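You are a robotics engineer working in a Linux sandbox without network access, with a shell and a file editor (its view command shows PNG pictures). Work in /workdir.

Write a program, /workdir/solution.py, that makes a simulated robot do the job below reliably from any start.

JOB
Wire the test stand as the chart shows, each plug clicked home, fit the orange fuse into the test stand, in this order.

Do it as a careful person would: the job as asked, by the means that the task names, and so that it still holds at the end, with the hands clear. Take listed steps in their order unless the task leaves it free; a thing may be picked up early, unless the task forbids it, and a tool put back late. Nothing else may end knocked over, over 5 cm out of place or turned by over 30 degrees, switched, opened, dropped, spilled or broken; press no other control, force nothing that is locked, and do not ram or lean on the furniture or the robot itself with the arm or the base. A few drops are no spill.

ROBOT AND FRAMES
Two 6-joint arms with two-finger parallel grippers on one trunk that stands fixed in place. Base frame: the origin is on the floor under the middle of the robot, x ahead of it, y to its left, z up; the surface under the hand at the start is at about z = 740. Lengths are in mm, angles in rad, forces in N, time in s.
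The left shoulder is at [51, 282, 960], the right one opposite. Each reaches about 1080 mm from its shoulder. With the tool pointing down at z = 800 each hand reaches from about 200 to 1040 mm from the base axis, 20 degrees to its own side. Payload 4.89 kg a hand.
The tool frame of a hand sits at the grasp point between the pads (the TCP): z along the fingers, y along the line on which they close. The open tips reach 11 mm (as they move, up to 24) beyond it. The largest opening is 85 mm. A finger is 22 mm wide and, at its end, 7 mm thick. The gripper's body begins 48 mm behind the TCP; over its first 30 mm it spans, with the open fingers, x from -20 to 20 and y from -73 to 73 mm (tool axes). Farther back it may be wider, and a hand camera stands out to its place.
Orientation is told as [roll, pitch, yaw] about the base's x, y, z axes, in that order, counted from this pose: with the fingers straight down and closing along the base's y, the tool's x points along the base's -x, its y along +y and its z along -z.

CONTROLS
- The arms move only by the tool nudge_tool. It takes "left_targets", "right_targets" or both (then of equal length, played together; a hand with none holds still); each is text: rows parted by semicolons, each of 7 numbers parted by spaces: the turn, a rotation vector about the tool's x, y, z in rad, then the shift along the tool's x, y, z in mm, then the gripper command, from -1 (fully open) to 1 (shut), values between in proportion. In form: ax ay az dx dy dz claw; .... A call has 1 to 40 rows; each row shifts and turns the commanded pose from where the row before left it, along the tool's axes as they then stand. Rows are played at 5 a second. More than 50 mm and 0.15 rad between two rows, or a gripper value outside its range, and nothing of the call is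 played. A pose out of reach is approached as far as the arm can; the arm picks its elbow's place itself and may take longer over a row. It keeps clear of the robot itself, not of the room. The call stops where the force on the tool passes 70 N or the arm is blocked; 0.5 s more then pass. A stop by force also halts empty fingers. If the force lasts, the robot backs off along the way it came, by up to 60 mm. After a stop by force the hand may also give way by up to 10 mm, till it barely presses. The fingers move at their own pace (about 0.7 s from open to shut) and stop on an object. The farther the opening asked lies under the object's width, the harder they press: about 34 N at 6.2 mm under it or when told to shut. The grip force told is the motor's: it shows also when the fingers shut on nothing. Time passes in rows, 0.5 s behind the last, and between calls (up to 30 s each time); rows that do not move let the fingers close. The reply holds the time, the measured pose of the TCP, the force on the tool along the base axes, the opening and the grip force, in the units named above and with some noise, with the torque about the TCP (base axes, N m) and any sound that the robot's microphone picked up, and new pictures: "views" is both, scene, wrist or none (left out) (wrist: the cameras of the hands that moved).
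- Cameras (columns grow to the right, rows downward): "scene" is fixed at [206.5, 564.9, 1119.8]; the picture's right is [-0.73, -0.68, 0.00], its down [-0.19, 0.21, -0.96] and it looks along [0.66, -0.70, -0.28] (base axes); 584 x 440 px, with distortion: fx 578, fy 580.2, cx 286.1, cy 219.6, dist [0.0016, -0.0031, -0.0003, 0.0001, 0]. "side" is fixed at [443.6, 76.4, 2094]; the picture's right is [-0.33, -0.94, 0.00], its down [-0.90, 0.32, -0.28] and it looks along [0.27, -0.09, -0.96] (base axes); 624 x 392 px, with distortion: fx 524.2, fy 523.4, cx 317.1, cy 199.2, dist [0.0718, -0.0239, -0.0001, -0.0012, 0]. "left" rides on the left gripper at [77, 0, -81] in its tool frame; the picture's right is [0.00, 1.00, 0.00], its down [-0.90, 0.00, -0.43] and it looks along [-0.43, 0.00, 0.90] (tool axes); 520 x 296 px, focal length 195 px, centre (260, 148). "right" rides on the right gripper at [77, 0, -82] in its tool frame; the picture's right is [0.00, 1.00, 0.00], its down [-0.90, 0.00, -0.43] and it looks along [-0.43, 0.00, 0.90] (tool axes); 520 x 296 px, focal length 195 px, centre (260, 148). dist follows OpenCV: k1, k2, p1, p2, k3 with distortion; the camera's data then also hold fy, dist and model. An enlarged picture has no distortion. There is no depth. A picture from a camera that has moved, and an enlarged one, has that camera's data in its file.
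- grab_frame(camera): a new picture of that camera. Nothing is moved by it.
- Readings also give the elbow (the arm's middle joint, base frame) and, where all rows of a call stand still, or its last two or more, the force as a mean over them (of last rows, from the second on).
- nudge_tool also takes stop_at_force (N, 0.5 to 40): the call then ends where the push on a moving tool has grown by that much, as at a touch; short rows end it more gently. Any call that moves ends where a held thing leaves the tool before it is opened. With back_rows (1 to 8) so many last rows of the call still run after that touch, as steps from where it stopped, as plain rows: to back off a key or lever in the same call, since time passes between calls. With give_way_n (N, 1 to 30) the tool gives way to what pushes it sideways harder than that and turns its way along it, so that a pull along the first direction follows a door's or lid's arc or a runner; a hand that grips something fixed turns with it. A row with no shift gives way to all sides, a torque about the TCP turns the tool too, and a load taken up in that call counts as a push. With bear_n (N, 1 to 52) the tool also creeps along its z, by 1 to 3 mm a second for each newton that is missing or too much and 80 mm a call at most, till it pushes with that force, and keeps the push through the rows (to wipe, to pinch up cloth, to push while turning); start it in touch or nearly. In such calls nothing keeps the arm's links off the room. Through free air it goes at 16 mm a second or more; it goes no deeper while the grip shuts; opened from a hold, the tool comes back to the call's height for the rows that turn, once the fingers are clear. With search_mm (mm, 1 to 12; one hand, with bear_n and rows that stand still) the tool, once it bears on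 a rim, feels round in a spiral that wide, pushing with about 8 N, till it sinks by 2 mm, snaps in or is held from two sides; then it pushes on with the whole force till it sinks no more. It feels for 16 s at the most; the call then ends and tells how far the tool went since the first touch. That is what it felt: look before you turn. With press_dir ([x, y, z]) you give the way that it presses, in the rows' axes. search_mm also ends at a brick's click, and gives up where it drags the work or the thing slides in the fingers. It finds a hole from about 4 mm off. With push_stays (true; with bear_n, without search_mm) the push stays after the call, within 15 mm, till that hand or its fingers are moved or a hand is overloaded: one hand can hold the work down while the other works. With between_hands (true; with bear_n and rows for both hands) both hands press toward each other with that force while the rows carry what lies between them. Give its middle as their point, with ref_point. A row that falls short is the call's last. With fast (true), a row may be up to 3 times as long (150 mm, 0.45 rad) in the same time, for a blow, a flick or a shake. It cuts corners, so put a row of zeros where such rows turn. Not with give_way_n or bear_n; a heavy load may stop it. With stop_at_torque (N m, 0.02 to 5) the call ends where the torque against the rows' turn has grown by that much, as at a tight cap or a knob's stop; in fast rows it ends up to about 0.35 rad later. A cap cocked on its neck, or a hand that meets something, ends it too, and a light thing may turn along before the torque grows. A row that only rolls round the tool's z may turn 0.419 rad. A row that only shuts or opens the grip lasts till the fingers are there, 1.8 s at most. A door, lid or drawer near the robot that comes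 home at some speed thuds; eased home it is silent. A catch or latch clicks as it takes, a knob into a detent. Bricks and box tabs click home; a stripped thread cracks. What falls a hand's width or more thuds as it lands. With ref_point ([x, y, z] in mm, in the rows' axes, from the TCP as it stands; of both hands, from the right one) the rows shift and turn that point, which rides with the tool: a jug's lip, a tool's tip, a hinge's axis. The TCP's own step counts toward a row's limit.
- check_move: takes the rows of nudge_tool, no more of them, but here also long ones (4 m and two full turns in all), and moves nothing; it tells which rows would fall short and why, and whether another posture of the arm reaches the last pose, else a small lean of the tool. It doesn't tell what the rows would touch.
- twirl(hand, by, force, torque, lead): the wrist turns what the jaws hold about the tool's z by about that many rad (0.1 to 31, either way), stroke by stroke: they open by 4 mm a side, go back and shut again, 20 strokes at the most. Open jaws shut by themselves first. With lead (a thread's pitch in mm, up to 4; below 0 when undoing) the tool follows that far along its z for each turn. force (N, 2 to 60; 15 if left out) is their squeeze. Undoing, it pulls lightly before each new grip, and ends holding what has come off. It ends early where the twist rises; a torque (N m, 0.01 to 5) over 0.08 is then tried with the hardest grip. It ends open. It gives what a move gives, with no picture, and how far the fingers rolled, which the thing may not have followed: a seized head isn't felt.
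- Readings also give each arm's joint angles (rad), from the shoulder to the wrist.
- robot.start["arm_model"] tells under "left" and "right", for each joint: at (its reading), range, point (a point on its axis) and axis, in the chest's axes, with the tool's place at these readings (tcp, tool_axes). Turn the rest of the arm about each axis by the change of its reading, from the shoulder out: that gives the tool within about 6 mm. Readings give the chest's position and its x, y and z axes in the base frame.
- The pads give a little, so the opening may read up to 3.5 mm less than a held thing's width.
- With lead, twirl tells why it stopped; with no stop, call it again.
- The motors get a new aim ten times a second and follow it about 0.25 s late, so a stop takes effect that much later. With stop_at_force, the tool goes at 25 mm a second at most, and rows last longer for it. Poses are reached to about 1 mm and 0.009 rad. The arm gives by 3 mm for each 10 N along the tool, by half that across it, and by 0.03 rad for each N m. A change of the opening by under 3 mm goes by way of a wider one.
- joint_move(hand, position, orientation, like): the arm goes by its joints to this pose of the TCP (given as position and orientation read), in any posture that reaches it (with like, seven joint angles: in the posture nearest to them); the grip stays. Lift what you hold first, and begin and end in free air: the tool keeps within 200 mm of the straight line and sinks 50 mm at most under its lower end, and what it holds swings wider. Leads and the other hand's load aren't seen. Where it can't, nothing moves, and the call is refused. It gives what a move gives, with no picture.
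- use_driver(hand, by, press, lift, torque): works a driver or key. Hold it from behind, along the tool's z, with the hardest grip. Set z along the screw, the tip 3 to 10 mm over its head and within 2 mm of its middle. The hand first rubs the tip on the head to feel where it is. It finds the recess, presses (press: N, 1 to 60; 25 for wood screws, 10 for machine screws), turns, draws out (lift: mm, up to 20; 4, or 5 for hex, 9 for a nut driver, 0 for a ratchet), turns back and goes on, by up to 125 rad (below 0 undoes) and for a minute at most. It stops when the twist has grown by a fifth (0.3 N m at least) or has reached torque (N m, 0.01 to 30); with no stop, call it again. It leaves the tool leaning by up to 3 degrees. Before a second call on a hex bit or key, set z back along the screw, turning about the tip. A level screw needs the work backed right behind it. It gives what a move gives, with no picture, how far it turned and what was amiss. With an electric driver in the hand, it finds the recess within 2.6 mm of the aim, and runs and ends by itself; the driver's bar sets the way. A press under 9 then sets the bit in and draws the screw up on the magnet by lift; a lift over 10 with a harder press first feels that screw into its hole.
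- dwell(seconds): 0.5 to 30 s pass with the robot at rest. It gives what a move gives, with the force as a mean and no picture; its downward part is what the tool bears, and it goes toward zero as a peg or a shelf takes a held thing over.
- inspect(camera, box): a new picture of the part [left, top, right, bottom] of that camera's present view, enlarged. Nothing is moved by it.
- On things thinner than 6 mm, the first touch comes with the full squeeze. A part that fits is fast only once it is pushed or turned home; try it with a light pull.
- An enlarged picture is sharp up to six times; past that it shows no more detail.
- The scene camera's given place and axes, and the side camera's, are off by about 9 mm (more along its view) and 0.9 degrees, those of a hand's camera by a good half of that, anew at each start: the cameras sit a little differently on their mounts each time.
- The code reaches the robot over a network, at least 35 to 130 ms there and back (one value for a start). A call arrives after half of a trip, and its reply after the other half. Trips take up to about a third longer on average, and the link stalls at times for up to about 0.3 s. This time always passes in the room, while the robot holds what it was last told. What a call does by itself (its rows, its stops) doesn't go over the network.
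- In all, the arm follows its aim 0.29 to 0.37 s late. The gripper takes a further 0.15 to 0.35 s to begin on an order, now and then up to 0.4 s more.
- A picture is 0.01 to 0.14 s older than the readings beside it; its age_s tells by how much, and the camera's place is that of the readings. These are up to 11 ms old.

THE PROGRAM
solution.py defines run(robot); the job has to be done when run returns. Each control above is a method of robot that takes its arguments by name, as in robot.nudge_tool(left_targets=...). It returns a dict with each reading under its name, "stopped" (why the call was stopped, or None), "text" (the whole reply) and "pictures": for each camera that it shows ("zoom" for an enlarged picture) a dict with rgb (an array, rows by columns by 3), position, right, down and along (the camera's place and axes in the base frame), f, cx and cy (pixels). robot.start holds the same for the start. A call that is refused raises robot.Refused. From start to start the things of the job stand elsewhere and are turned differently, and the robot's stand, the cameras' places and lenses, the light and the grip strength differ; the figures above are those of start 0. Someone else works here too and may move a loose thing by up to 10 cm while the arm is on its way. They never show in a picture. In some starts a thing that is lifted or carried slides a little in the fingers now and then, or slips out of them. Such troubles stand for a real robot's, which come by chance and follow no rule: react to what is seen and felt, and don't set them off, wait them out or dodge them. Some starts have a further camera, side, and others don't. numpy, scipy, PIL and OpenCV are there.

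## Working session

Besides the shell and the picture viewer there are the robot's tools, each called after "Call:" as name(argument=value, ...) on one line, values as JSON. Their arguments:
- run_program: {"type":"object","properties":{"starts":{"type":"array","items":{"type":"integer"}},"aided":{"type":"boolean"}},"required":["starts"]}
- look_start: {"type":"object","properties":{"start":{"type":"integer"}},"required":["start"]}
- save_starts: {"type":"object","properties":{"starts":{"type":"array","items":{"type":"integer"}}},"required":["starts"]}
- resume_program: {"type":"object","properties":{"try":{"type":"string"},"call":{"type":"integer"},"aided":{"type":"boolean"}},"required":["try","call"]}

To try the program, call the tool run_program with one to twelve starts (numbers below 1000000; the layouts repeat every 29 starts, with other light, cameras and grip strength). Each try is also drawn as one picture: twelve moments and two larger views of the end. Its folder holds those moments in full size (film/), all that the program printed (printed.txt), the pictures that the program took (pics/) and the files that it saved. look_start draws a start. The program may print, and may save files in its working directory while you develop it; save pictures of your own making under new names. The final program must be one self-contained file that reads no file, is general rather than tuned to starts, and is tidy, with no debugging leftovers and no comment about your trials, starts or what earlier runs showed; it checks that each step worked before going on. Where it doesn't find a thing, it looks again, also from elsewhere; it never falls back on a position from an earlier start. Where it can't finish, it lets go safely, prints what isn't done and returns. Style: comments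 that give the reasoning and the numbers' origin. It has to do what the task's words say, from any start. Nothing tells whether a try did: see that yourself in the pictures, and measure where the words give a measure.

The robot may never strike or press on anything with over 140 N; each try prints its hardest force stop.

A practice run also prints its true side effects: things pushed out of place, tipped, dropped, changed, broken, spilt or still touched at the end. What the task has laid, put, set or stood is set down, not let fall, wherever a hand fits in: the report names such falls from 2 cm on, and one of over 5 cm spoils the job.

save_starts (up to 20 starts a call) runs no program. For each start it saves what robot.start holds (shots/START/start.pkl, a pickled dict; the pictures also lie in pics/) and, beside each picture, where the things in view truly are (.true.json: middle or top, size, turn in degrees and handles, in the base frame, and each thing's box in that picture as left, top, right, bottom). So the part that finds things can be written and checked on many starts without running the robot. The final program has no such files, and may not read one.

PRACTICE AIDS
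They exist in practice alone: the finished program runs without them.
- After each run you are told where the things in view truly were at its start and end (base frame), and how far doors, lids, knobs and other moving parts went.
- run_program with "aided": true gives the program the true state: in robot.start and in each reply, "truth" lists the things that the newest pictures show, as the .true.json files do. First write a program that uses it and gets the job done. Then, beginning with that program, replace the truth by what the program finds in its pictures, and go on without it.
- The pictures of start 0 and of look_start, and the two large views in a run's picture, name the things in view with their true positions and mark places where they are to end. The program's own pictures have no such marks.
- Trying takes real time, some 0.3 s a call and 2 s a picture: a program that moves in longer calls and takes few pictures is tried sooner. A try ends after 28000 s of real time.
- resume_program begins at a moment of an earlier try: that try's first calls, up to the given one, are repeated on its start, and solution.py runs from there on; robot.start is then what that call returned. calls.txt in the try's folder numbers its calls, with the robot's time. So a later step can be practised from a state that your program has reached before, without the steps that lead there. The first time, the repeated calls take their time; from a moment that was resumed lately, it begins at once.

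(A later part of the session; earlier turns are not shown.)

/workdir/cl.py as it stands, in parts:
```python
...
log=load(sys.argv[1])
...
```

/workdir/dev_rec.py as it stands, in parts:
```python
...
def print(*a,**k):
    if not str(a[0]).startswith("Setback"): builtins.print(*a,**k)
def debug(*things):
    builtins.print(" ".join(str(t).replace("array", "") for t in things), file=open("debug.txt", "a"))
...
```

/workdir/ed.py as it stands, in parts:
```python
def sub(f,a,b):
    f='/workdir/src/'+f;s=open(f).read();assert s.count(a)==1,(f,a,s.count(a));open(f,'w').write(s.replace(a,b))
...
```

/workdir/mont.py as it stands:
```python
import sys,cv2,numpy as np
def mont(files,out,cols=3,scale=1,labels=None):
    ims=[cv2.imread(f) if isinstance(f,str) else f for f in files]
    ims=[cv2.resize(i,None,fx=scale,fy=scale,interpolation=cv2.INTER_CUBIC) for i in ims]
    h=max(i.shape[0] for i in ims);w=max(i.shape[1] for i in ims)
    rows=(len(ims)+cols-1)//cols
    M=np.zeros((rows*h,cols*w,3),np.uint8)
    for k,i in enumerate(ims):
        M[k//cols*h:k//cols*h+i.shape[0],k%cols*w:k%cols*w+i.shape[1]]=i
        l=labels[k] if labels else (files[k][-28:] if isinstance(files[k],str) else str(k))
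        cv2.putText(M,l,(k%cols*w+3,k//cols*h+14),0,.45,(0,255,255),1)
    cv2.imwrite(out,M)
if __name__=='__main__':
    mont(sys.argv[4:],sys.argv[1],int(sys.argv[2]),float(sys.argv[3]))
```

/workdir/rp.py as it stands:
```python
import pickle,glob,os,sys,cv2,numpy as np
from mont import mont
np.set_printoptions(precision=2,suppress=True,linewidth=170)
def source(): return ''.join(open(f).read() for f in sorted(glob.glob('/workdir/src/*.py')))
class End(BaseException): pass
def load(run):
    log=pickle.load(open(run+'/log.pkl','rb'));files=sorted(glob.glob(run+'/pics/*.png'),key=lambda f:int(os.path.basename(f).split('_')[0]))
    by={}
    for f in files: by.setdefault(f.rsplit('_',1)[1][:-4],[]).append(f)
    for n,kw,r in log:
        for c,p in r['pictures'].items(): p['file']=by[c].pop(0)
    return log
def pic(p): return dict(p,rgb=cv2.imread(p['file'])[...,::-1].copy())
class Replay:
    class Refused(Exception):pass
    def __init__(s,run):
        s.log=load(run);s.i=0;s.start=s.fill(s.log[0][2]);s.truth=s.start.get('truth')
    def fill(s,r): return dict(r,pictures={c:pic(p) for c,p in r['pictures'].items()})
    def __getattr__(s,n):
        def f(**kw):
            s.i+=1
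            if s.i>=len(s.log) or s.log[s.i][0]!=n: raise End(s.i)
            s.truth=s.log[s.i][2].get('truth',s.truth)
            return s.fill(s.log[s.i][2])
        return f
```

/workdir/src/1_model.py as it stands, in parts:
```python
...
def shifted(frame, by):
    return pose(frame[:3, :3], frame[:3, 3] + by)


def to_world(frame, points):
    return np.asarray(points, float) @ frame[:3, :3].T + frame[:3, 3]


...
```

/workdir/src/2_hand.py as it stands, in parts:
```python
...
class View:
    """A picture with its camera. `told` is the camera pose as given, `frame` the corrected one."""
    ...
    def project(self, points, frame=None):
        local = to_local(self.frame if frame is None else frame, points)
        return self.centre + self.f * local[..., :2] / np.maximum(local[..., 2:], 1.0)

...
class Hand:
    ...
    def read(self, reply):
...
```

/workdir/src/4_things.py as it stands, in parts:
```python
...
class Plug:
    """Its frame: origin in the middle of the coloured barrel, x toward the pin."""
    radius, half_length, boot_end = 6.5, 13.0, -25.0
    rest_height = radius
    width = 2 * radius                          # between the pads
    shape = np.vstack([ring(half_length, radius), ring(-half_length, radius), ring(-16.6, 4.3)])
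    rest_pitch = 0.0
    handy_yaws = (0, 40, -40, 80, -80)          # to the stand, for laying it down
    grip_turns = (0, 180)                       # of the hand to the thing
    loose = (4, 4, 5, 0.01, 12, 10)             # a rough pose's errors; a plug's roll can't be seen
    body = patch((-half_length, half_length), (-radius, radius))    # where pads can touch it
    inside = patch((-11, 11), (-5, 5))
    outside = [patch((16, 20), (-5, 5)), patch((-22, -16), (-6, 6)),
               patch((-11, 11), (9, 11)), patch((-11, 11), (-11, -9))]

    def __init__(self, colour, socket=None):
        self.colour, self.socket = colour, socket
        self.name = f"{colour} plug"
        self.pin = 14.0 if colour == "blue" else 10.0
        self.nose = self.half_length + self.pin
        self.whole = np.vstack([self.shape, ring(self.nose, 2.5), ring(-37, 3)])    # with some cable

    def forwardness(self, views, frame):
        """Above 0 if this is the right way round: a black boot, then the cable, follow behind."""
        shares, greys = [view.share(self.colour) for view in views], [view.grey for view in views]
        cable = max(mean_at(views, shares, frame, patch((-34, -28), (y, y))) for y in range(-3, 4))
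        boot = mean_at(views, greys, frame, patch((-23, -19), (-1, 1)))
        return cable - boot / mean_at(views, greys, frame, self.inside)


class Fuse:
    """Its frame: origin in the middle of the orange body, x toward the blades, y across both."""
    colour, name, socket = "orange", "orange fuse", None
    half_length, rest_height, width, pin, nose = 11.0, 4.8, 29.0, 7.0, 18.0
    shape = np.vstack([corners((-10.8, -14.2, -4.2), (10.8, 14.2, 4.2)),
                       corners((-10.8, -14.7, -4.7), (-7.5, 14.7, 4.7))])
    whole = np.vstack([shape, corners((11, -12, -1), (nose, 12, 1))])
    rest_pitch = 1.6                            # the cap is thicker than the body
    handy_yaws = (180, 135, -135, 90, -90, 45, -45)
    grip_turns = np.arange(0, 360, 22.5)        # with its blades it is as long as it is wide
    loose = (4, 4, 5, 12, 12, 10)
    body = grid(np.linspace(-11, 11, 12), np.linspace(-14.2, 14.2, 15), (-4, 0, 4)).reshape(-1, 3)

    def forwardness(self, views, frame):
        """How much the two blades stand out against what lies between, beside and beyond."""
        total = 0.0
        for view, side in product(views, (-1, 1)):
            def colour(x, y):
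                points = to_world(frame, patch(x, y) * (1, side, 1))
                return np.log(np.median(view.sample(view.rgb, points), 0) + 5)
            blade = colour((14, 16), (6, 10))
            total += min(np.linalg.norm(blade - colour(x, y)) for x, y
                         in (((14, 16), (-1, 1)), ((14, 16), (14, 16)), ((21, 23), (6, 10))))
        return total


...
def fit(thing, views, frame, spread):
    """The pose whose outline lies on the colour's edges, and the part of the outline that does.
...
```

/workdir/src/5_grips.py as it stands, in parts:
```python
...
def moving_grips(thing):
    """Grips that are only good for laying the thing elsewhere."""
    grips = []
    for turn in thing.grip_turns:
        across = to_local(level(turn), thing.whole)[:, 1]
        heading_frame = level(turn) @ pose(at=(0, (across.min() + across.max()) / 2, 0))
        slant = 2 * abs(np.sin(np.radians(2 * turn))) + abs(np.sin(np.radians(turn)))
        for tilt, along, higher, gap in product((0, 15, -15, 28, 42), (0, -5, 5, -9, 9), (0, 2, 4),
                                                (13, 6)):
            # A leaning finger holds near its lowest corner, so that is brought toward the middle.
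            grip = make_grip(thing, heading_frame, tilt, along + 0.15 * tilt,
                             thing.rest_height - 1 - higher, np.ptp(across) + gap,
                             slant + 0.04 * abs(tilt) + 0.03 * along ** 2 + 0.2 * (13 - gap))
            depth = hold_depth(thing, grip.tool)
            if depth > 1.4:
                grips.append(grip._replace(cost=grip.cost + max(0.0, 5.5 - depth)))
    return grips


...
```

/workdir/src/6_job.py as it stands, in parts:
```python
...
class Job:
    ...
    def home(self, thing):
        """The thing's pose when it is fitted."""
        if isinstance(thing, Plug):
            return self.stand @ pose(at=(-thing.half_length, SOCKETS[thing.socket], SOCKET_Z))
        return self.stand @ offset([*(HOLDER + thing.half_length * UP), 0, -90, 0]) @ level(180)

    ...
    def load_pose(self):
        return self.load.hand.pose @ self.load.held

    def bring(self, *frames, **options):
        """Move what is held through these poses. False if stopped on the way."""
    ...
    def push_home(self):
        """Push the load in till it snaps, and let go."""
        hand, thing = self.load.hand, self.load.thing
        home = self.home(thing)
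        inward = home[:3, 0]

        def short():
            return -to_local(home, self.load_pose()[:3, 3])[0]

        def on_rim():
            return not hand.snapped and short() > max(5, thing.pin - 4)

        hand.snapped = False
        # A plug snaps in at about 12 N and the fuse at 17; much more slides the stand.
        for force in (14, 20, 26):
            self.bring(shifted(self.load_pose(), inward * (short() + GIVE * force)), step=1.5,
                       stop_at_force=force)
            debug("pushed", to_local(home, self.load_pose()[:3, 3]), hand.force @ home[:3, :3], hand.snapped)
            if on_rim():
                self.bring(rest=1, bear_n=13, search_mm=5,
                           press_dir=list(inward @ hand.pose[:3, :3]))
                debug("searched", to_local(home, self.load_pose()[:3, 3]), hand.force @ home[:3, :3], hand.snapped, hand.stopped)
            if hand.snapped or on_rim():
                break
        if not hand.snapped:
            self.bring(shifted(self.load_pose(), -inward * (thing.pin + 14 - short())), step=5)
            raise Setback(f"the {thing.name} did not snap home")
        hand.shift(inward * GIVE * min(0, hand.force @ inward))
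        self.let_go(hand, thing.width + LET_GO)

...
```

View /workdir/v/m.png

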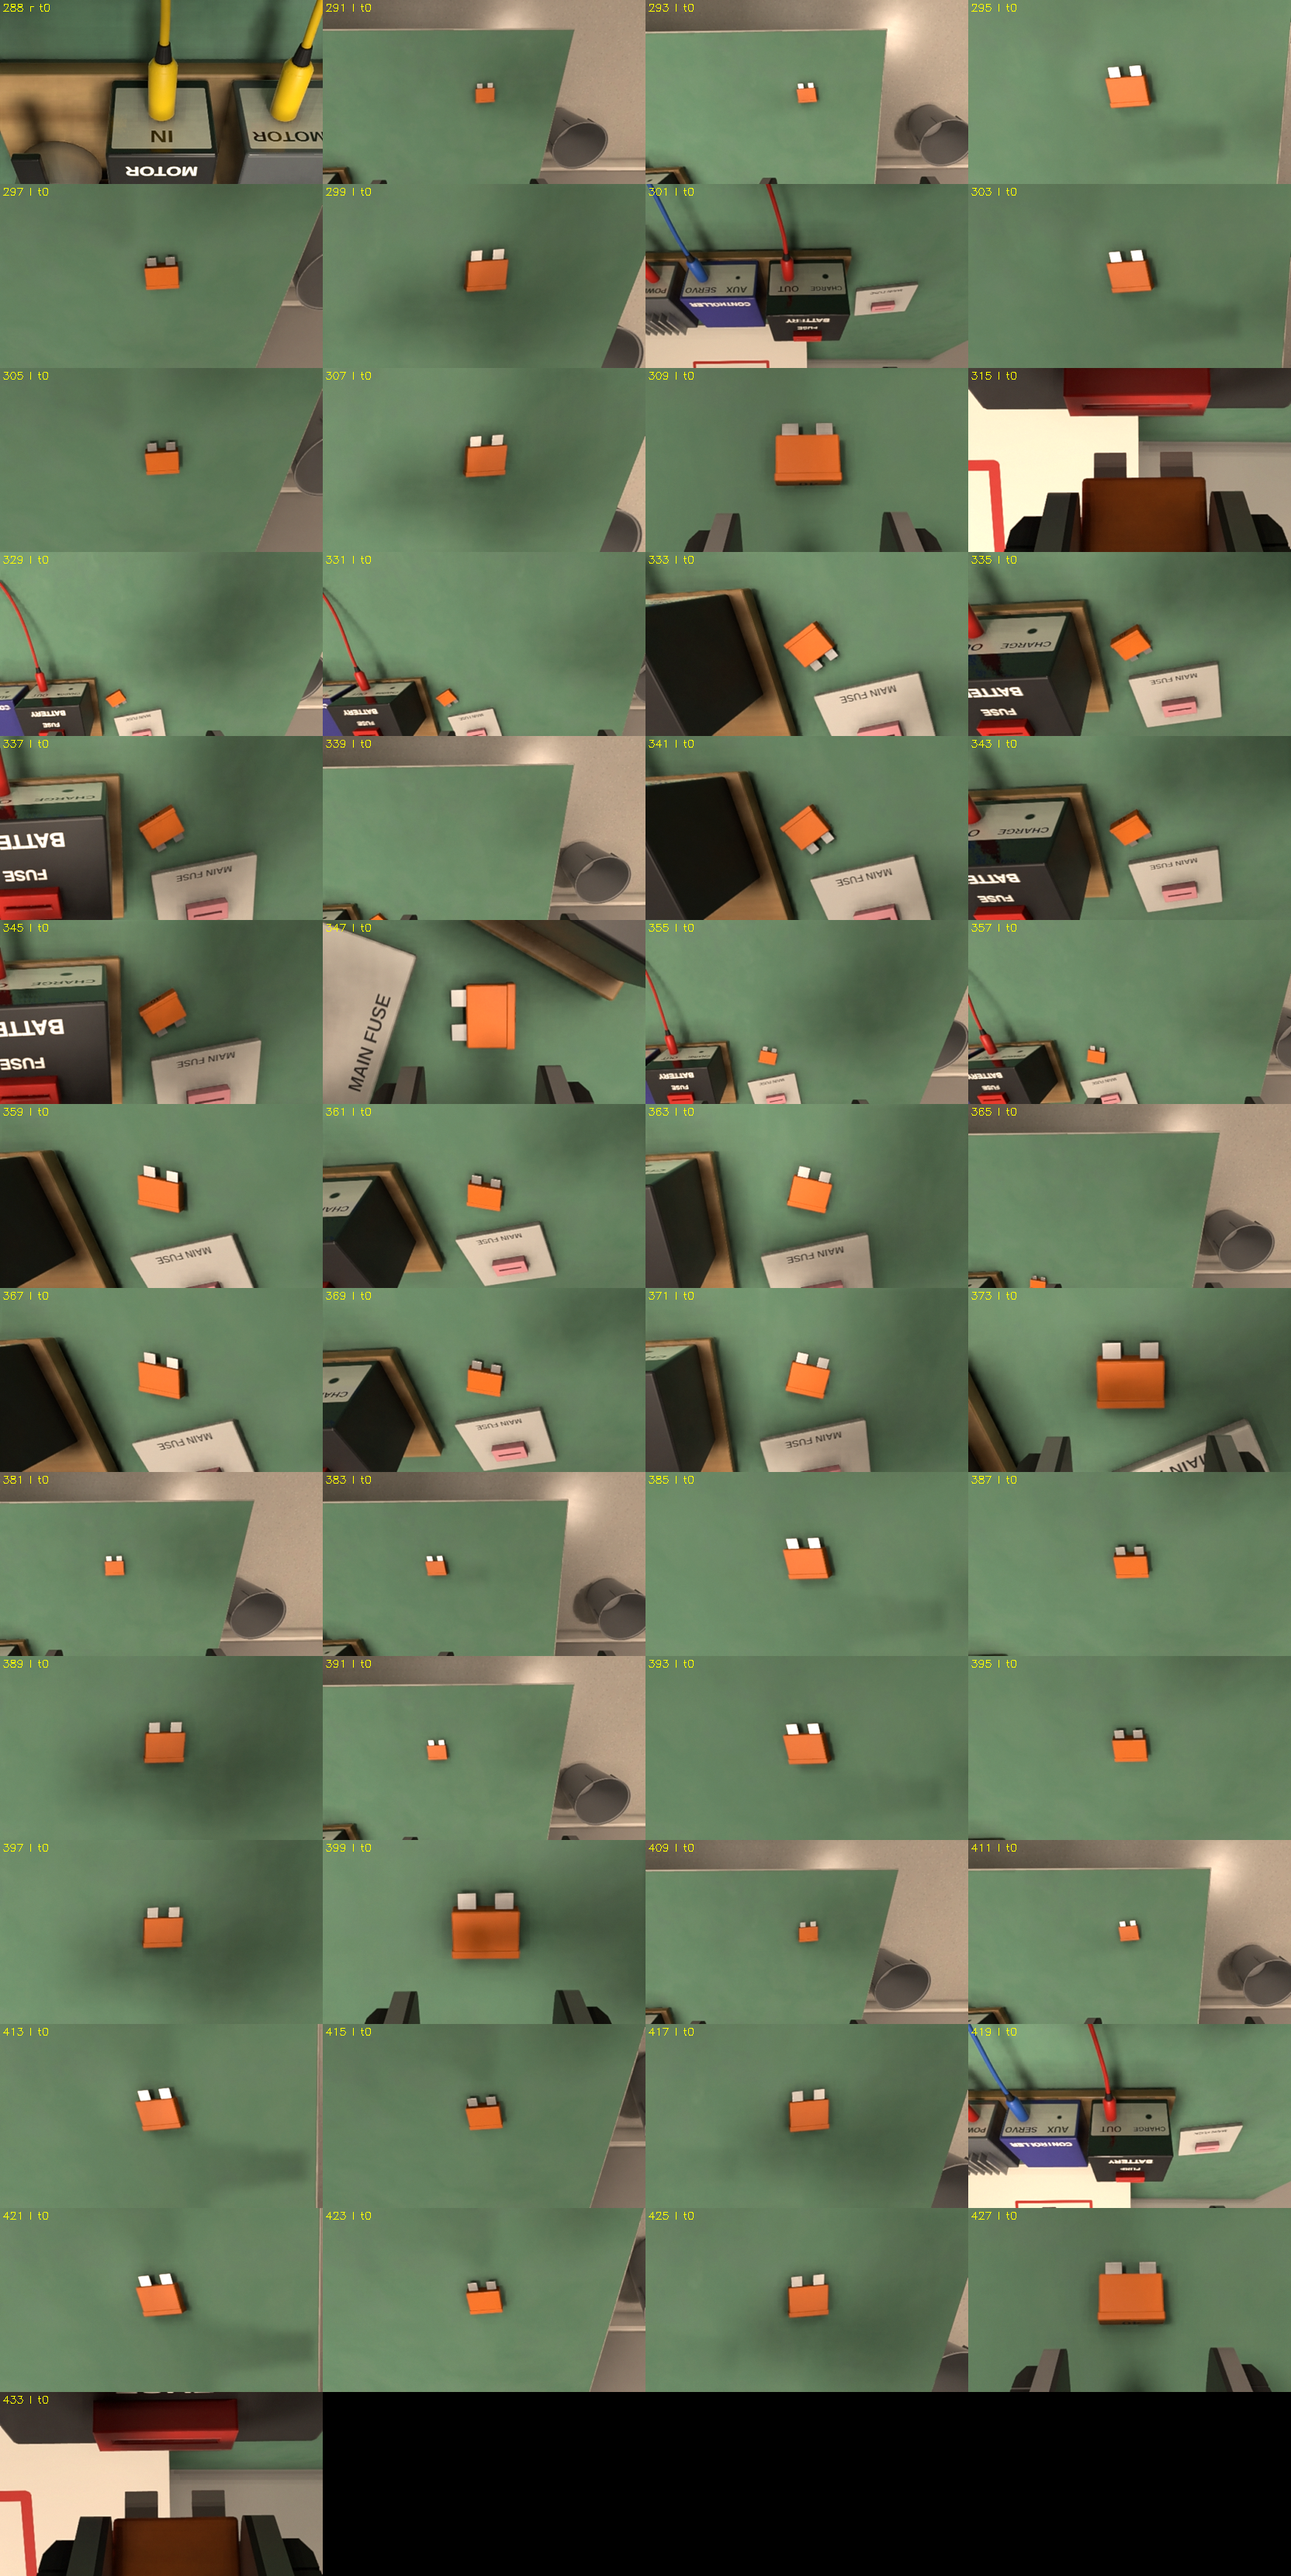

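```bash
cd /workdir; cat cl.py; cat dev_rec.py; python3 - <<'E'
import pickle
L=pickle.load(open('runs/028_start70/log.pkl','rb'))
print(type(L), len(L))
E
sed -n 319,327p runs/028_start70/calls.txt | cut -c1-600
```

```text
from rp import *
log=load(sys.argv[1])
for i,(n,kw,r) in enumerate(log):
    if int(sys.argv[2])<=i<=int(sys.argv[3]) and n!='inspect' and 'left_position' in r:
        h='left' if 'left_targets' in kw else 'right'
        print(i,r.get('time_s'),h[0],r[h+'_position'],np.degrees(r[h+'_orientation']).round(),r[h+'_opening'],r[h+'_ft_force'],{k:v for k,v in kw.items() if 'targets' not in k},(r['stopped'] or '')[:25],[l for l in r['text'].splitlines() if l.startswith('heard')] or '')

import pickle, time
np.set_printoptions(precision=2,suppress=True,linewidth=160)
import builtins
def print(*a,**k):
    if not str(a[0]).startswith("Setback"): builtins.print(*a,**k)
def debug(*things):
    builtins.print(" ".join(str(t).replace("array", "") for t in things), file=open("debug.txt", "a"))
def _tell(self, frame):
    local = np.linalg.inv(self.stand) @ frame
    return local[:3, 3].round(1), Rotation.from_matrix(local[:3, :3]).as_euler("ZYX", True).round(1)
def _error(self, thing, frame):
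    truth = [t["centre"] for t in self.robot.truth or [] if t["name"].startswith(thing.colour) and "lead" not in t["name"]]
    centre = to_world(frame, ((thing.nose + (-25 if isinstance(thing, Plug) else -11)) / 2, 0, 0))
    return min((centre - t for t in truth), key=np.linalg.norm).round(1) if truth else None
Job.tell=_tell;Job.error=_error
class Recorder:
    def __init__(s,robot):
        s.r=robot;s.Refused=robot.Refused;s.start=robot.start;s.log=[('start',{},s.strip(robot.start))];s.truth=robot.start.get('truth')
    def strip(s,r):
        r=dict(r);r['pictures']={c:{k:v for k,v in p.items() if k!='rgb'} for c,p in r.get('pictures',{}).items()};return r
    def __getattr__(s,n):
        def f(**kw):
            r=getattr(s.r,n)(**kw);s.log.append((n,kw,s.strip(r)));s.truth=r.get('truth',s.truth);return r
        return f
    def save(s): pickle.dump(s.log,open('log.pkl','wb'))
_run=run
def run(robot):
    rec=Recorder(robot);t=time.time()
    try:_run(rec)
    finally:
        rec.save();print('real',round(time.time()-t),'cpu',round(time.process_time()))
def snapshot(job):
    d={k:v for k,v in job.__dict__.items() if k not in('robot','hands','left','right','active','load','filled')}
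    d['_filled']={k:p.colour for k,p in job.filled.items()};d['_active']=job.active and job.active.name
    d['_hands']={h.name:{k:v for k,v in h.__dict__.items() if k!='robot'} for h in job.hands}
    import copy;return copy.deepcopy(d)
def restore(robot,d):
    job=Job.__new__(Job);job.robot=robot;job.load=None;d=dict(d);hs=d.pop('_hands')
    for n,hd in hs.items():
        h=Hand.__new__(Hand);h.__dict__.update(hd);h.robot=robot;h.read(robot.start);setattr(job,n,h)
    job.hands=(job.left,job.right);a=d.pop('_active');job.active=a and getattr(job,a)
    job.filled={k:Plug(c,k) for k,c in d.pop('_filled').items()};job.__dict__.update(d);return job
SNAPS=[]
def _wrap(name):
    f=getattr(Job,name)
    def g(self,*a):
        if self.load is None:
            SNAPS.append((len(self.robot.log)-1,name,a if name=='plug_in' else (),snapshot(self)));debug('STEP',len(self.robot.log)-1,name,*(a if name=='plug_in' else ()))
            pickle.dump(SNAPS,open('snaps.pkl','wb'))
        return f(self,*a)
    setattr(Job,name,g)
for _n in('plug_in','fit_fuse','clear_fuse'): _wrap(_n)
<class 'list'> 445
319 715.9 s nudge_tool
320 718.4 s nudge_tool
321 735.8 s nudge_tool
322 737.5 s nudge_tool
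323 739.5 s nudge_tool
324 741.3 s nudge_tool
325 744.9 s nudge_tool
326 746.5 s nudge_tool
327 748.0 s nudge_tool
```

```bash
cd /workdir; python3 - <<'E'
from rp import *
log=load('runs/028_start70')
for i in range(320,326):
    n,kw,r=log[i]
    rows=np.array([[float(v) for v in x.split()] for x in kw['left_targets'].split(';')])
    print(i,len(rows),rows[:,:6].sum(0).round(2)); print('  ',r['text'][:420].replace('\n',' | '))
E
grep -n "pushed\|searched\|ready\|far" runs/028_start70/debug.txt | tail -18
```

```text
320 11 [ 0.    0.    0.   11.91  0.02 10.67]
   time_s: 718.4 | left_position: [905.4, 76.2, 872.6] | left_orientation: [0.001, -0.845, 0.042] | left_ft_force: [0.6, -1.3, 2.1] | left_moment: [-0.02, -0.06, -0.01] | left_opening: 30.0 | left_grip_force: 24.1 | left_joint angles: [0.307, 0.991, 0.0, 1.215, 3.019, 1.831, 0.237] | left_elbow: [397.0, 305.9, 1194.4] | right_position: [453.4, -299.9, 1018.0] | right_orientation: [0.002, -0.007, 0.004] | right_ft_force: [-0.2, -0.1, 0.1] | rig
321 1 [0. 0. 0. 0. 0. 0.]
   time_s: 735.8 | left_position: [908.4, 74.8, 863.8] | left_orientation: [0.01, -0.857, 0.019] | left_ft_force: [-5.1, 7.4, 7.7] | left_mean force: [-0.76, -0.24, 7.75] | left_moment: [0.21, -0.01, 0.14] | left_opening: 30.0 | left_grip_force: 23.5 | left_joint angles: [0.307, 1.012, 0.0, 1.206, 3.046, 1.824, 0.218] | left_elbow: [403.5, 305.4, 1185.7] | right_position: [453.1, -299.7, 1018.2] | right_orientation: [0.002, -0.007, 0.004] | ri
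322 5 [ 0.    0.    0.    5.24 -0.05  4.54]
   time_s: 737.5 | left_position: [908.2, 74.8, 863.5] | left_orientation: [0.002, -0.869, 0.025] | left_ft_force: [-0.7, 5.9, 18.4] | left_moment: [0.09, -0.24, 0.13] | left_opening: 30.0 | left_grip_force: 24.0 | left_joint angles: [0.305, 1.016, 0.0, 1.211, 3.068, 1.822, 0.218] | left_elbow: [401.5, 306.2, 1181.0] | right_position: [452.9, -299.8, 1018.2] | right_orientation: [0.002, -0.007, 0.004] | right_ft_force: [-0.1, -0.9, -0.4] | rig
323 6 [ 0.    0.    0.    6.62 -0.01  5.6 ]
   time_s: 739.5 | left_position: [908.0, 74.8, 863.4] | left_orientation: [0.002, -0.878, 0.025] | left_ft_force: [-6.2, 9.3, 30.5] | left_moment: [0.19, -0.24, 0.07] | left_opening: 30.0 | left_grip_force: 23.6 | left_joint angles: [0.307, 1.019, 0.0, 1.211, 3.079, 1.826, 0.216] | left_elbow: [404.2, 305.0, 1184.8] | right_position: [452.4, -299.7, 1018.5] | right_orientation: [0.002, -0.009, 0.004] | right_ft_force: [0.2, 1.2, -1.1] | right
324 5 [  0.     0.     0.   -15.42   0.03 -12.8 ]
   time_s: 741.3 | left_position: [908.8, 74.7, 863.8] | left_orientation: [0.005, -0.848, 0.021] | left_ft_force: [-3.5, 5.1, 1.0] | left_moment: [0.14, 0.03, 0.1] | left_opening: 30.0 | left_grip_force: 23.9 | left_joint angles: [0.305, 1.011, 0.0, 1.204, 3.035, 1.819, 0.22] | left_elbow: [399.0, 302.7, 1186.5] | right_position: [453.3, -299.7, 1018.2] | right_orientation: [0.002, -0.007, 0.004] | right_ft_force: [-0.4, -0.3, 0.3] | right_mo
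325 21 [  0.     1.55  -0.03 108.59 314.02  29.87]
   time_s: 744.9 | left_position: [818.1, 238.0, 844.8] | left_orientation: [0.001, -0.014, 0.038] | left_ft_force: [0.3, -0.5, 0.9] | left_moment: [0.08, 0.04, 0.05] | left_opening: 0.2 | left_grip_force: 19.1 | left_joint angles: [0.063, 0.817, 0.0, 1.19, 2.021, 1.573, 0.103] | left_elbow: [368.3, 392.7, 1250.5] | right_position: [453.1, -300.4, 1018.1] | right_orientation: [0.004, -0.007, 0.004] | right_ft_force: [-1.0, -0.2, 0.2] | right_m
99:ready [-14.1    0.27   0.47]
100:ready [-14.38  -0.18  -0.5 ]
101:pushed [-0.02 -0.17 -0.93] [-3.59 -2.05  1.  ] True
117:far [-1.2  0.1  3.7]
118:ready [-11.81  -0.65  -1.2 ]
119:ready [-10.59   0.51   0.1 ]
120:ready [-10.49  -0.35  -0.73]
121:ready [-11.79   0.21   0.19]
122:pushed [-9.49 -0.85  1.29] [-2.1   1.32 -0.54] False
123:searched [-0.93  0.93 -1.79] [-7.7  -7.61  4.78] False False
124:pushed [-0.87  0.99 -1.73] [-18.4   -5.92   0.45] False
125:pushed [-0.95  0.98 -1.63] [-30.5   -9.56   5.8 ] False
162:far [ 0.4 -0.5  1.2]
163:ready [-10.42  -0.5    1.35]
164:ready [-11.67   1.18  -0.46]
165:ready [-11.38  -0.06  -0.92]
166:ready [-10.64   0.31  -0.03]
167:pushed [-1.43  0.8   0.6 ] [1.4  0.49 2.62] True
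```

```bash
cd /workdir; ls runs | wc -l; cat rp.py; python3 - <<'E'
import glob,re,numpy as np
rows=[]
for d in sorted(glob.glob('runs/02[0-8]_*')+glob.glob('runs/01[5-9]_*')):
    try: L=open(d+'/debug.txt').read().splitlines()
    except: continue
    name=None
    for i,l in enumerate(L):
        if l.startswith('examine'): name=' '.join(l.split()[1:3])
        if l.startswith('far') and 'None' not in l:
            v=np.array([float(x) for x in re.findall(r'-?\d+\.?\d*',l)])
            nxt=[m for m in L[i+1:i+12] if m.split()[0] in('pushed','searched')]
            k=next((j for j,m in enumerate(L[i+1:]) if m.split()[0] not in('ready','pushed','searched')),0)
            seq=[m.split()[0][0]+('+' if 'True' in m else '-') for m in L[i+1:i+1+k] if not m.startswith('ready')]
            rows.append((d,name,v,seq))
F=[r for r in rows if r[1]=='orange fuse'];P=[r for r in rows if r[1]!='orange fuse']
print(len(F),len(P))
for r in F:
    if r[3]!=['p+'] or np.abs(r[2]).max()>2.5: print(r)
print('plugs')
for r in P:
    if r[3]!=['p+'] and len(r[3])>1: print(r)
E
```

```text
119
import pickle,glob,os,sys,cv2,numpy as np
from mont import mont
np.set_printoptions(precision=2,suppress=True,linewidth=170)
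def source(): return ''.join(open(f).read() for f in sorted(glob.glob('/workdir/src/*.py')))
class End(BaseException): pass
def load(run):
    log=pickle.load(open(run+'/log.pkl','rb'));files=sorted(glob.glob(run+'/pics/*.png'),key=lambda f:int(os.path.basename(f).split('_')[0]))
    by={}
    for f in files: by.setdefault(f.rsplit('_',1)[1][:-4],[]).append(f)
    for n,kw,r in log:
        for c,p in r['pictures'].items(): p['file']=by[c].pop(0)
    return log
def pic(p): return dict(p,rgb=cv2.imread(p['file'])[...,::-1].copy())
class Replay:
    class Refused(Exception):pass
    def __init__(s,run):
        s.log=load(run);s.i=0;s.start=s.fill(s.log[0][2]);s.truth=s.start.get('truth')
    def fill(s,r): return dict(r,pictures={c:pic(p) for c,p in r['pictures'].items()})
    def __getattr__(s,n):
        def f(**kw):
            s.i+=1
            if s.i>=len(s.log) or s.log[s.i][0]!=n: raise End(s.i)
            s.truth=s.log[s.i][2].get('truth',s.truth)
            return s.fill(s.log[s.i][2])
        return f
48 336
('runs/015_start11', 'orange fuse', array([-0.6, -0.4, -0.7]), ['p-', 'p+'])
('runs/015_start13', 'orange fuse', array([-0.1,  0.2,  0.7]), ['p-', 'p+'])
('runs/015_start15', 'orange fuse', array([-0.2, -0.4,  1. ]), ['p-', 'p+'])
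('runs/015_start17', 'orange fuse', array([0.7, 0.2, 0.9]), ['p-', 'p+'])
('runs/015_start37', 'orange fuse', array([-0. , -0. ,  0.5]), ['p-', 'p+'])
('runs/015_start5', 'orange fuse', array([-0.3,  0.1,  0.4]), ['p-', 'p+'])
('runs/015_start7', 'orange fuse', array([ 0.2, -0.2,  2. ]), ['p-', 'p+'])
('runs/021_start14', 'orange fuse', array([-0.4, -0.5, -1.6]), ['p-', 'p+'])
('runs/021_start18', 'orange fuse', array([-0.1, -0.5,  1.7]), ['p-', 'p+'])
('runs/021_start21', 'orange fuse', array([-0.5, -0.4, -0.5]), ['p-', 'p+'])
('runs/021_start24', 'orange fuse', array([-0.2,  0.5, -0.3]), ['p-', 'p+'])
('runs/021_start28', 'orange fuse', array([-0.5, -0.8,  1.7]), ['p-', 'p+'])
('runs/021_start54', 'orange fuse', array([-0.2, -0.2,  1.2]), ['p-', 'p+'])
('runs/025_start41', 'orange fuse', array([ 0.1, -0.2, -0.5]), ['p-', 'p+'])
('runs/025_start47', 'orange fuse', array([-0.4,  0.3, -2.1]), ['p-', 'p+'])
('runs/025_start51', 'orange fuse', array([-0.5, -0.4,  1.5]), ['p-', 'p+'])
('runs/025_start56', 'orange fuse', array([ 0.5, -0.1,  0.6]), ['p-', 'p+'])
('runs/026_start29', 'orange fuse', array([-0.1, -0.2, -0. ]), ['p-', 'p+'])
('runs/026_start32', 'orange fuse', array([0.2, 0.3, 0.1]), ['p-', 'p+'])
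('runs/026_start33', 'orange fuse', array([-0.4,  0.4,  0.5]), ['p-', 'p+'])
('runs/026_start34', 'orange fuse', array([-0.5,  0.6, -0.3]), ['p-', 'p+'])
('runs/026_start36', 'orange fuse', array([ 0.6, -0.6,  1.2]), ['p-', 'p+'])
('runs/026_start38', 'orange fuse', array([-0.2, -0.7,  0.7]), ['p-', 'p+'])
('runs/026_start39', 'orange fuse', array([ 0.3,  0.2, -0.2]), ['p-', 'p+'])
('runs/026_start40', 'orange fuse', array([ 0.4, -0.4, -1.4]), ['p-', 'p+'])
('runs/026_start42', 'orange fuse', array([-0.6, -0.7,  0.5]), ['p-', 'p+'])
('runs/026_start43', 'orange fuse', array([-0.9, -0.6, -0.4]), ['p-', 'p+'])
('runs/026_start59', 'orange fuse', array([ 0.2, -0. , -0.7]), ['p-', 'p+'])
('runs/026_start64', 'orange fuse', array([-0.4,  0.5,  1. ]), ['p-', 'p+'])
('runs/027_start46', 'orange fuse', array([ 0.4, -0.4, -0.5]), ['p-', 'p+'])
('runs/027_start53', 'orange fuse', array([-0.1,  0.4, -0. ]), ['p-', 'p+'])
('runs/027_start55', 'orange fuse', array([-0.3,  0.7, -0.3]), ['p-', 'p+'])
('runs/028_start68', 'orange fuse', array([ 0.2,  0.3, -0.7]), ['p-', 'p+'])
('runs/028_start70', 'orange fuse', array([-1.2,  0.1,  3.7]), ['p-', 's-', 'p-', 'p-'])
('runs/028_start74', 'orange fuse', array([-1.2,  0.7,  0.4]), ['p-', 'p+'])
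('runs/028_start75', 'orange fuse', array([-0.9,  0.3,  0.1]), ['p-', 'p+'])
('runs/028_start76', 'orange fuse', array([-0.9,  0.6, -1.1]), ['p-', 'p+'])
('runs/028_start77', 'orange fuse', array([-1.3, -0. ,  1.9]), ['p-', 'p+'])
('runs/028_start78', 'orange fuse', array([ 0.9, -0.7,  1.6]), ['p-', 'p+'])
('runs/028_start80', 'orange fuse', array([-0.3, -0.7,  1.2]), ['p-', 'p+'])
('runs/028_start81', 'orange fuse', array([ 0.5, -0.3, -0.1]), ['p-', 's-', 'p-', 'p+'])
('runs/028_start83', 'orange fuse', array([ 0.2,  0.1, -0.6]), ['p-', 'p+'])
('runs/028_start85', 'orange fuse', array([-0.4,  0.6,  0.7]), ['p-', 'p+'])
plugs
('runs/015_start11', 'blue plug', array([-0.6, -0.2, -0.4]), ['p-', 'p+'])
('runs/015_start11', 'blue plug', array([-0.5,  0.4,  0.7]), ['p-', 'p-', 'p-'])
('runs/015_start11', 'blue plug', array([-2. , -0.1,  0.8]), ['p-', 'p-', 'p+'])
('runs/015_start15', 'blue plug', array([-1.6,  0.1, -1.2]), ['p-', 'p+'])
('runs/015_start4', 'blue plug', array([-1.3, -0. ,  1.7]), ['p-', 's-'])
('runs/015_start54', 'blue plug', array([-1. ,  0.4, -0.6]), ['p-', 'p+'])
('runs/015_start7', 'blue plug', array([-1.4, -0.2,  0.2]), ['p-', 'p+'])
('runs/021_start12', 'blue plug', array([-0.1, -0.4,  0.6]), ['p-', 's-', 'p+'])
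('runs/021_start18', 'blue plug', array([-1.5,  0. , -1.5]), ['p-', 'p-', 'p-'])
('runs/021_start18', 'blue plug', array([ 0.3, -0.4, -0.2]), ['p-', 'p-', 'p-'])
('runs/021_start18', 'blue plug', array([ 0.1,  0.2, -0.1]), ['p-', 'p-', 'p-'])
('runs/023_start12', 'blue plug', array([-0.7,  0.3,  0.5]), ['p-', 'p+'])
('runs/024_start51', 'blue plug', array([ 0.4,  0.6, -1.8]), ['p-', 'p+'])
('runs/025_start41', 'red plug', array([ 0.4, -0.3, -0.9]), ['p-', 'p+'])
('runs/025_start41', 'blue plug', array([ 0.4, -0.4, -0.7]), ['p-', 's-', 'p+'])
('runs/025_start51', 'blue plug', array([-2.4,  0.1,  2.4]), ['p-', 'p+'])
('runs/026_start29', 'blue plug', array([ 0.9, -0.4, -1. ]), ['p-', 'p+'])
('runs/026_start38', 'blue plug', array([-0.8, -0.3,  0.8]), ['p-', 's-', 'p+'])
('runs/026_start38', 'blue plug', array([-0.6,  0.3,  1.2]), ['p-', 'p+'])
('runs/026_start39', 'blue plug', array([ 0.9,  0.1, -0.9]), ['p-', 'p+'])
('runs/026_start40', 'blue plug', array([ 2. ,  0.4, -2.2]), ['p-', 's-', 'p-', 'p+'])
('runs/026_start59', 'red plug', array([-1.4,  0.1,  1.2]), ['p-', 's+'])
('runs/026_start59', 'blue plug', array([ 0.1,  0.3, -0.6]), ['p-', 's-', 'p+'])
('runs/026_start64', 'blue plug', array([ 0.3,  0.4, -1.5]), ['p-', 's-', 'p-', 'p+'])
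('runs/028_start68', 'red plug', array([-0.4, -0.1, -0.3]), ['p-', 'p+'])
('runs/028_start73', 'yellow plug', array([ 2.1,  0.1, -0.3]), ['p-', 'p+'])
('runs/028_start77', 'blue plug', array([-0.9,  0.3,  1. ]), ['p-', 'p+'])
('runs/028_start80', 'yellow plug', array([-0.5, -0.1,  1.9]), ['p-', 'p+'])
('runs/028_start85', 'red plug', array([-0.9, -0.3, -4.5]), ['p-', 's+'])
```

```bash
cd /workdir; ls old; nproc; cat > far.py <<'E'
import sys,re
from rp import *
run,src=sys.argv[1:3]
code=''.join(open(f).read() for f in sorted(glob.glob(src+'/*.py')))
code=re.sub(r'debug\("far", .*', 'FAR(self, self.robot.inspect(camera=self.load.hand.name, box=[208, 130, 312, 190]))', code)
out=[]
G={'debug':lambda *a:None,'print':lambda *a:None}
def FAR(job,reply):
    h=job.load.hand
    out.append(dict(pic=reply['pictures']['zoom'],fix=h.fix,gains=h.gains,tool=h.pose,held=job.load.held,colour=job.load.thing.colour,truth=reply.get('truth'),i=job.robot.i,home=job.home(job.load.thing)))
G['FAR']=FAR
exec(code,G)
G['Job'].tell=lambda *a:None;G['Job'].error=lambda *a:None
try: G['run'](Replay(run))
except End as e: print('end',e)
pickle.dump(out,open('far/'+os.path.basename(run)+'.pkl','wb'));print(run,len(out))
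E
mkdir -p far; ls -d runs/028_* | OMP_NUM_THREADS=1 xargs -P 4 -I{} python3 far.py {} old/src_028
```

```text
src_013
src_014
src_015
src_021
src_026
src_027
src_028
2
runs/028_start73 7
runs/028_start74 7
runs/028_start68 7
runs/028_start70 8
runs/028_start75 7
runs/028_start77 7
runs/028_start78 7
runs/028_start76 7
runs/028_start81 7
runs/028_start83 7
runs/028_start80 8
runs/028_start85 7
```

```bash
cd /workdir; cat > fare.py <<'E'
from rp import *
exec(source())
ims=[];labs=[]
for f in sorted(glob.glob('far/*.pkl')):
    for d in pickle.load(open(f,'rb')):
        thing=Fuse() if d['colour']=='orange' else Plug(d['colour'])
        if len(sys.argv)>1 and (sys.argv[1]=='f')!=(d['colour']=='orange'): continue
        view=View(d['pic'],d['fix'],d['gains']);frame=d['tool']@d['held']
        seen,q=fit(thing,[view],frame,(4,0.3,4,0.01,3,0.01))
        rel=np.linalg.inv(frame)@seen
        truth=[t['centre'] for t in d['truth'] if t['name'].startswith(thing.colour) and 'lead' not in t['name']]
        c=to_world(frame,((thing.nose+(-25 if isinstance(thing,Plug) else -11))/2,0,0))
        e=min((t-c for t in truth),key=np.linalg.norm)@frame[:3,:3] if truth else np.zeros(3)
        print(f[8:-4],d['i'],d['colour'][:3],rel[:3,3].round(1),round(Rotation.from_matrix(rel[:3,:3]).as_rotvec(degrees=True)[1],1),round(q,2),'truth',e.round(1))
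        im=d['pic']['rgb'][...,::-1].copy()
        for fr,col in((frame,(0,255,0)),(seen,(255,255,0))):
            cv2.polylines(im,[cv2.convexHull(view.project(to_world(fr,thing.shape)).round().astype(np.int32))],True,col,1)
        ims.append(im);labs.append(f[8:-4])
mont(ims,'v/m.png',4,0.8,labs)
E
python3 fare.py f
```

```text
start68 307 ora [ 0.3  0.2 -2.6] 0.2 0.42 truth [-0.7  0.3  0.2]
start70 315 ora [ 2.4 -0.1  3.7] 2.0 0.49 truth [ 3.7  0.1 -1.2]
start70 433 ora [-1.4 -1.1 14.4] 0.7 0.42 truth [ 1.2 -0.5  0.3]
start73 283 ora [-0.2  0.1  9. ] 0.7 0.39 truth [ 1.  -0.   0.6]
start74 310 ora [ 0.2 -1.1 -2.1] 0.1 0.32 truth [ 0.4  0.7 -1.2]
start75 295 ora [-1.3  0.1  6.8] -0.1 0.37 truth [ 0.1  0.3 -0.9]
start76 537 ora [-0.8 -0.2 -1.4] 0.2 0.49 truth [-1.1  0.5 -0.9]
start77 320 ora [ 1.2 -0.  -1.7] 0.1 0.42 truth [ 1.9  0.  -1.3]
start78 310 ora [ 1.3 -0.4 -0.5] -0.1 0.53 truth [ 1.6 -0.7  0.8]
start80 397 ora [-0.3 -0.6  5.8] 0.5 0.39 truth [ 1.2 -0.7 -0.3]
start81 359 ora [ 0. -0. -0.] 0.2 0.42 truth [-0.1 -0.3  0.5]
start83 304 ora [-0.4  0.3  2.1] 0.1 0.39 truth [-0.6  0.1  0.2]
start85 352 ora [-0.6 -0.2  3. ] 0.0 0.38 truth [ 0.7  0.6 -0.5]
```

View /workdir/v/m.png

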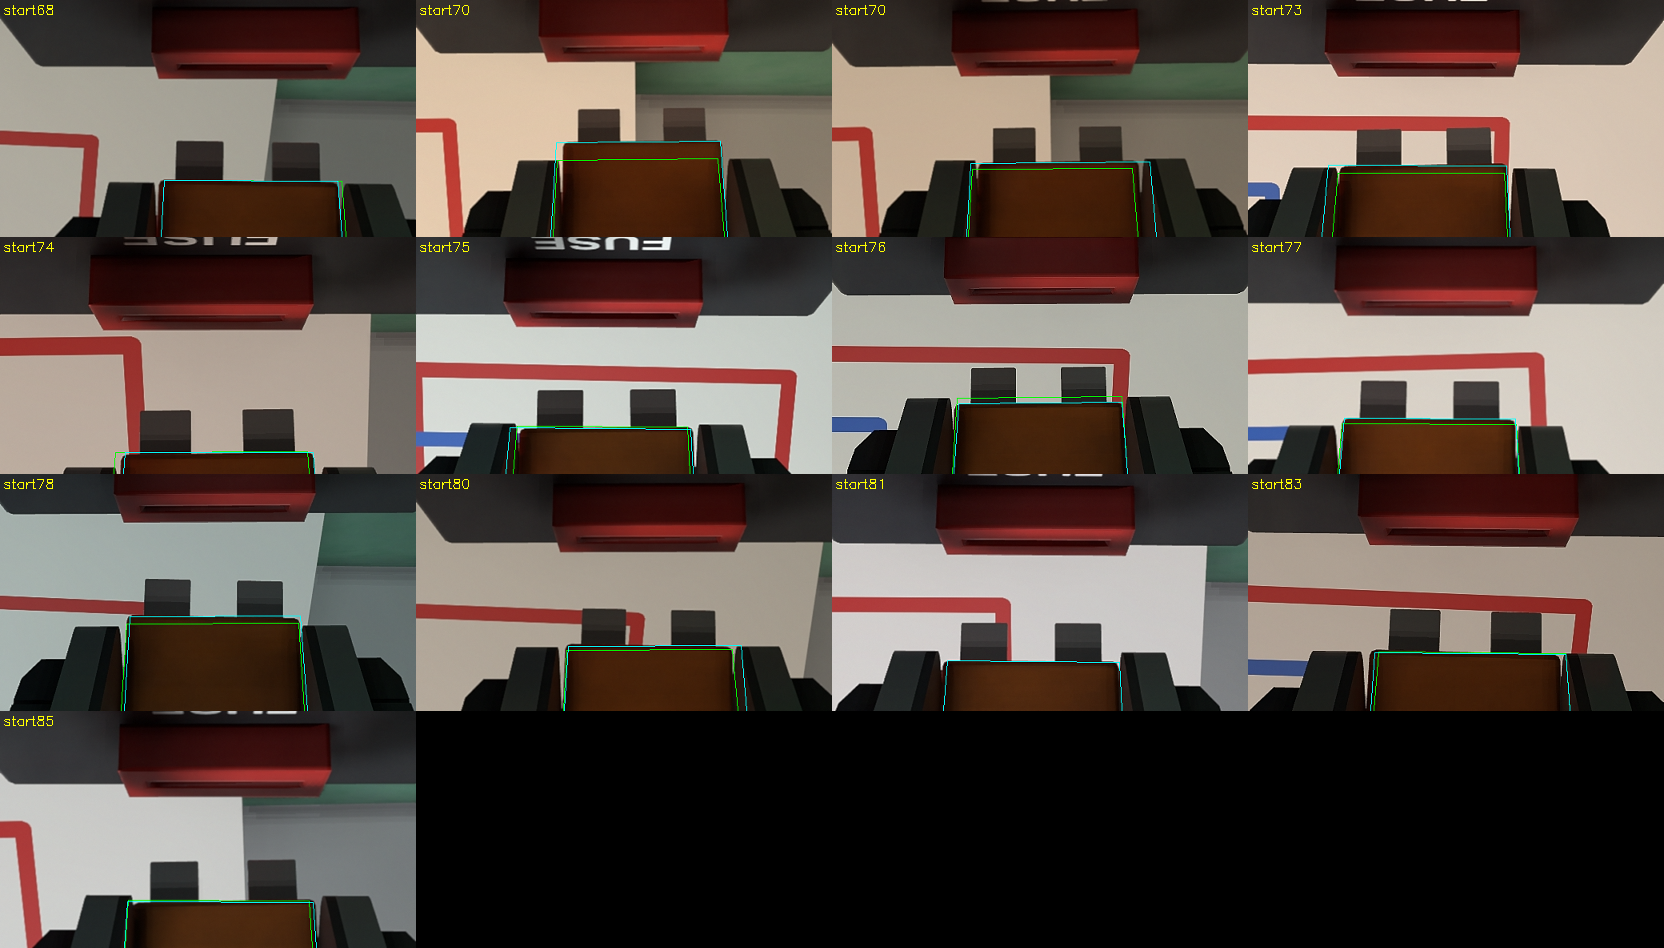

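```bash
cd /workdir; cat ed.py; python3 - <<'E'
from ed import *
sub('6_job.py','''            self.bring(shifted(self.load_pose(), -inward * (thing.pin + 14 - short())), step=5)
''','''            for _ in range(2):          # the first move partly takes up what the arm has yielded
                self.bring(shifted(self.load_pose(), -inward * (thing.pin + 14 - short())), step=5)
''')
sub('4_things.py','''    grip_turns = (0, 180)                       # of the hand to the thing
''','''    grip_turns = (0, 180)                       # of the hand to the thing
    grip_shifts = (0, -5, 5, -9, 9, -14, 14, -19, 19)   # by an end, if another plug lies beside it
''')
sub('4_things.py','''    loose = (4, 4, 5, 12, 12, 10)
''','''    grip_shifts = (0, -5, 5, -9, 9)
    loose = (4, 4, 5, 12, 12, 10)
''')
sub('5_grips.py','''        for tilt, along, higher, gap in product((0, 15, -15, 28, 42), (0, -5, 5, -9, 9), (0, 2, 4),
''','''        for tilt, along, higher, gap in product((0, 15, -15, 28, 42), thing.grip_shifts, (0, 2, 4),
''')
sub('5_grips.py','0.03 * along ** 2','0.27 * abs(along)')
E
cat > rpl.py <<'E'
import sys,re
from rp import *
code=source()
code=re.sub(r'debug\("far", .*', 'self.robot.inspect(camera=self.load.hand.name, box=[208, 130, 312, 190])', code)
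def debug(*a):
    if a[0] in sys.argv[3:]: print(R.i,*a)
    if R.i>int(sys.argv[2]): raise End(R.i)
exec(code)
def _tell(self, frame):
    local = np.linalg.inv(self.stand) @ frame
    return local[:3, 3].round(1), Rotation.from_matrix(local[:3, :3]).as_euler("ZYX", True).round(1)
Job.tell=_tell;Job.error=lambda *a:None
R=Replay(sys.argv[1])
try: run(R)
except End as e: print('end',e)
E
time python3 rpl.py runs/028_start76 200 aside examine
```

```text
def sub(f,a,b):
    f='/workdir/src/'+f;s=open(f).read();assert s.count(a)==1,(f,a,s.count(a));open(f,'w').write(s.replace(a,b))
def cut(f,a,b,new):
    "replace from the start of a up to the start of b"
    f='/workdir/src/'+f;s=open(f).read();assert s.count(a)==1,(f,a,s.count(a));i=s.index(a);j=s.index(b,i+1) if b else len(s);open(f,'w').write(s[:i]+new+s[j:])
38 examine orange fuse (array([-154.1,  309.4,    4.8]), array([118.6,   1.6,   0. ])) 0.76 None
46 examine orange fuse (array([-154.2,  309.6,    4.8]), array([118.5,   1.6,   0. ])) 0.78 None
46 aside left 6.0 [180.  -0.   0.] [-0.   -0.   21.68] 42 (array([-130.1,  495. ,    4.8]), array([180. ,   1.6,   0. ]))
69 examine red plug (array([-83.4, 130.5,   6.5]), array([77.5,  0. ,  0. ])) 0.89 None
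78 examine red plug (array([-83. , 130.5,   6.5]), array([77.8,  0. , -0. ])) 0.9 None
88 examine red plug (array([-98.1, 143.1,   6.5]), array([65.,  0., -0.])) 0.88 None
88 aside left -12.8 [ 0. -0.  0.] [19.    0.   18.62] 19 (array([-140.9,  195.2,    6.5]), array([0., 0., 0.]))
Setback: the fingers met something beside the red plug.
104 examine red plug (array([-83.9, 130.6,   6.5]), array([75.7,  0. ,  0. ])) 0.85 None
113 examine red plug (array([-83.8, 130.8,   6.5]), array([76.,  0., -0.])) 0.89 None
123 examine red plug (array([-83.7, 130.8,   6.5]), array([75.9,  0. , -0. ])) 0.86 None
123 aside left -7.0 [ 0. -0.  0.] [-19.     0.    18.62] 19 (array([-140.9,  195.2,    6.5]), array([0., 0., 0.]))
Setback: the fingers met something beside the red plug.
138 examine red plug (array([-98. , 143.7,   6.5]), array([65.3,  0. ,  0. ])) 0.83 None
147 examine red plug (array([-97.8, 143.2,   6.5]), array([65.1, -0. , -0. ])) 0.76 None
157 examine red plug (array([-97.9, 143.3,   6.5]), array([65.2,  0. , -0. ])) 0.83 None
157 aside right -13.4 [180.  -0.   0.] [19.   -0.   18.62] 19 (array([-141. ,  195.1,    6.5]), array([0., 0., 0.]))
Setback: the fingers met something beside the red plug.
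172 examine red plug (array([-98.2, 143.2,   6.5]), array([64.9,  0. , -0. ])) 0.87 None
181 examine red plug (array([-97.7, 143.7,   6.5]), array([64.9,  0. ,  0. ])) 0.89 None
191 examine red plug (array([-82.5, 130.4,   6.5]), array([77.2,  0. , -0. ])) 0.89 None
191 aside left -8.4 [180.  15.   0.] [-15.01   0.    22.64] 19 (array([-140.9,  195.2,    6.5]), array([0., 0., 0.]))
end 198
real	0m42.859s
user	0m43.359s
sys	0m2.669s
```

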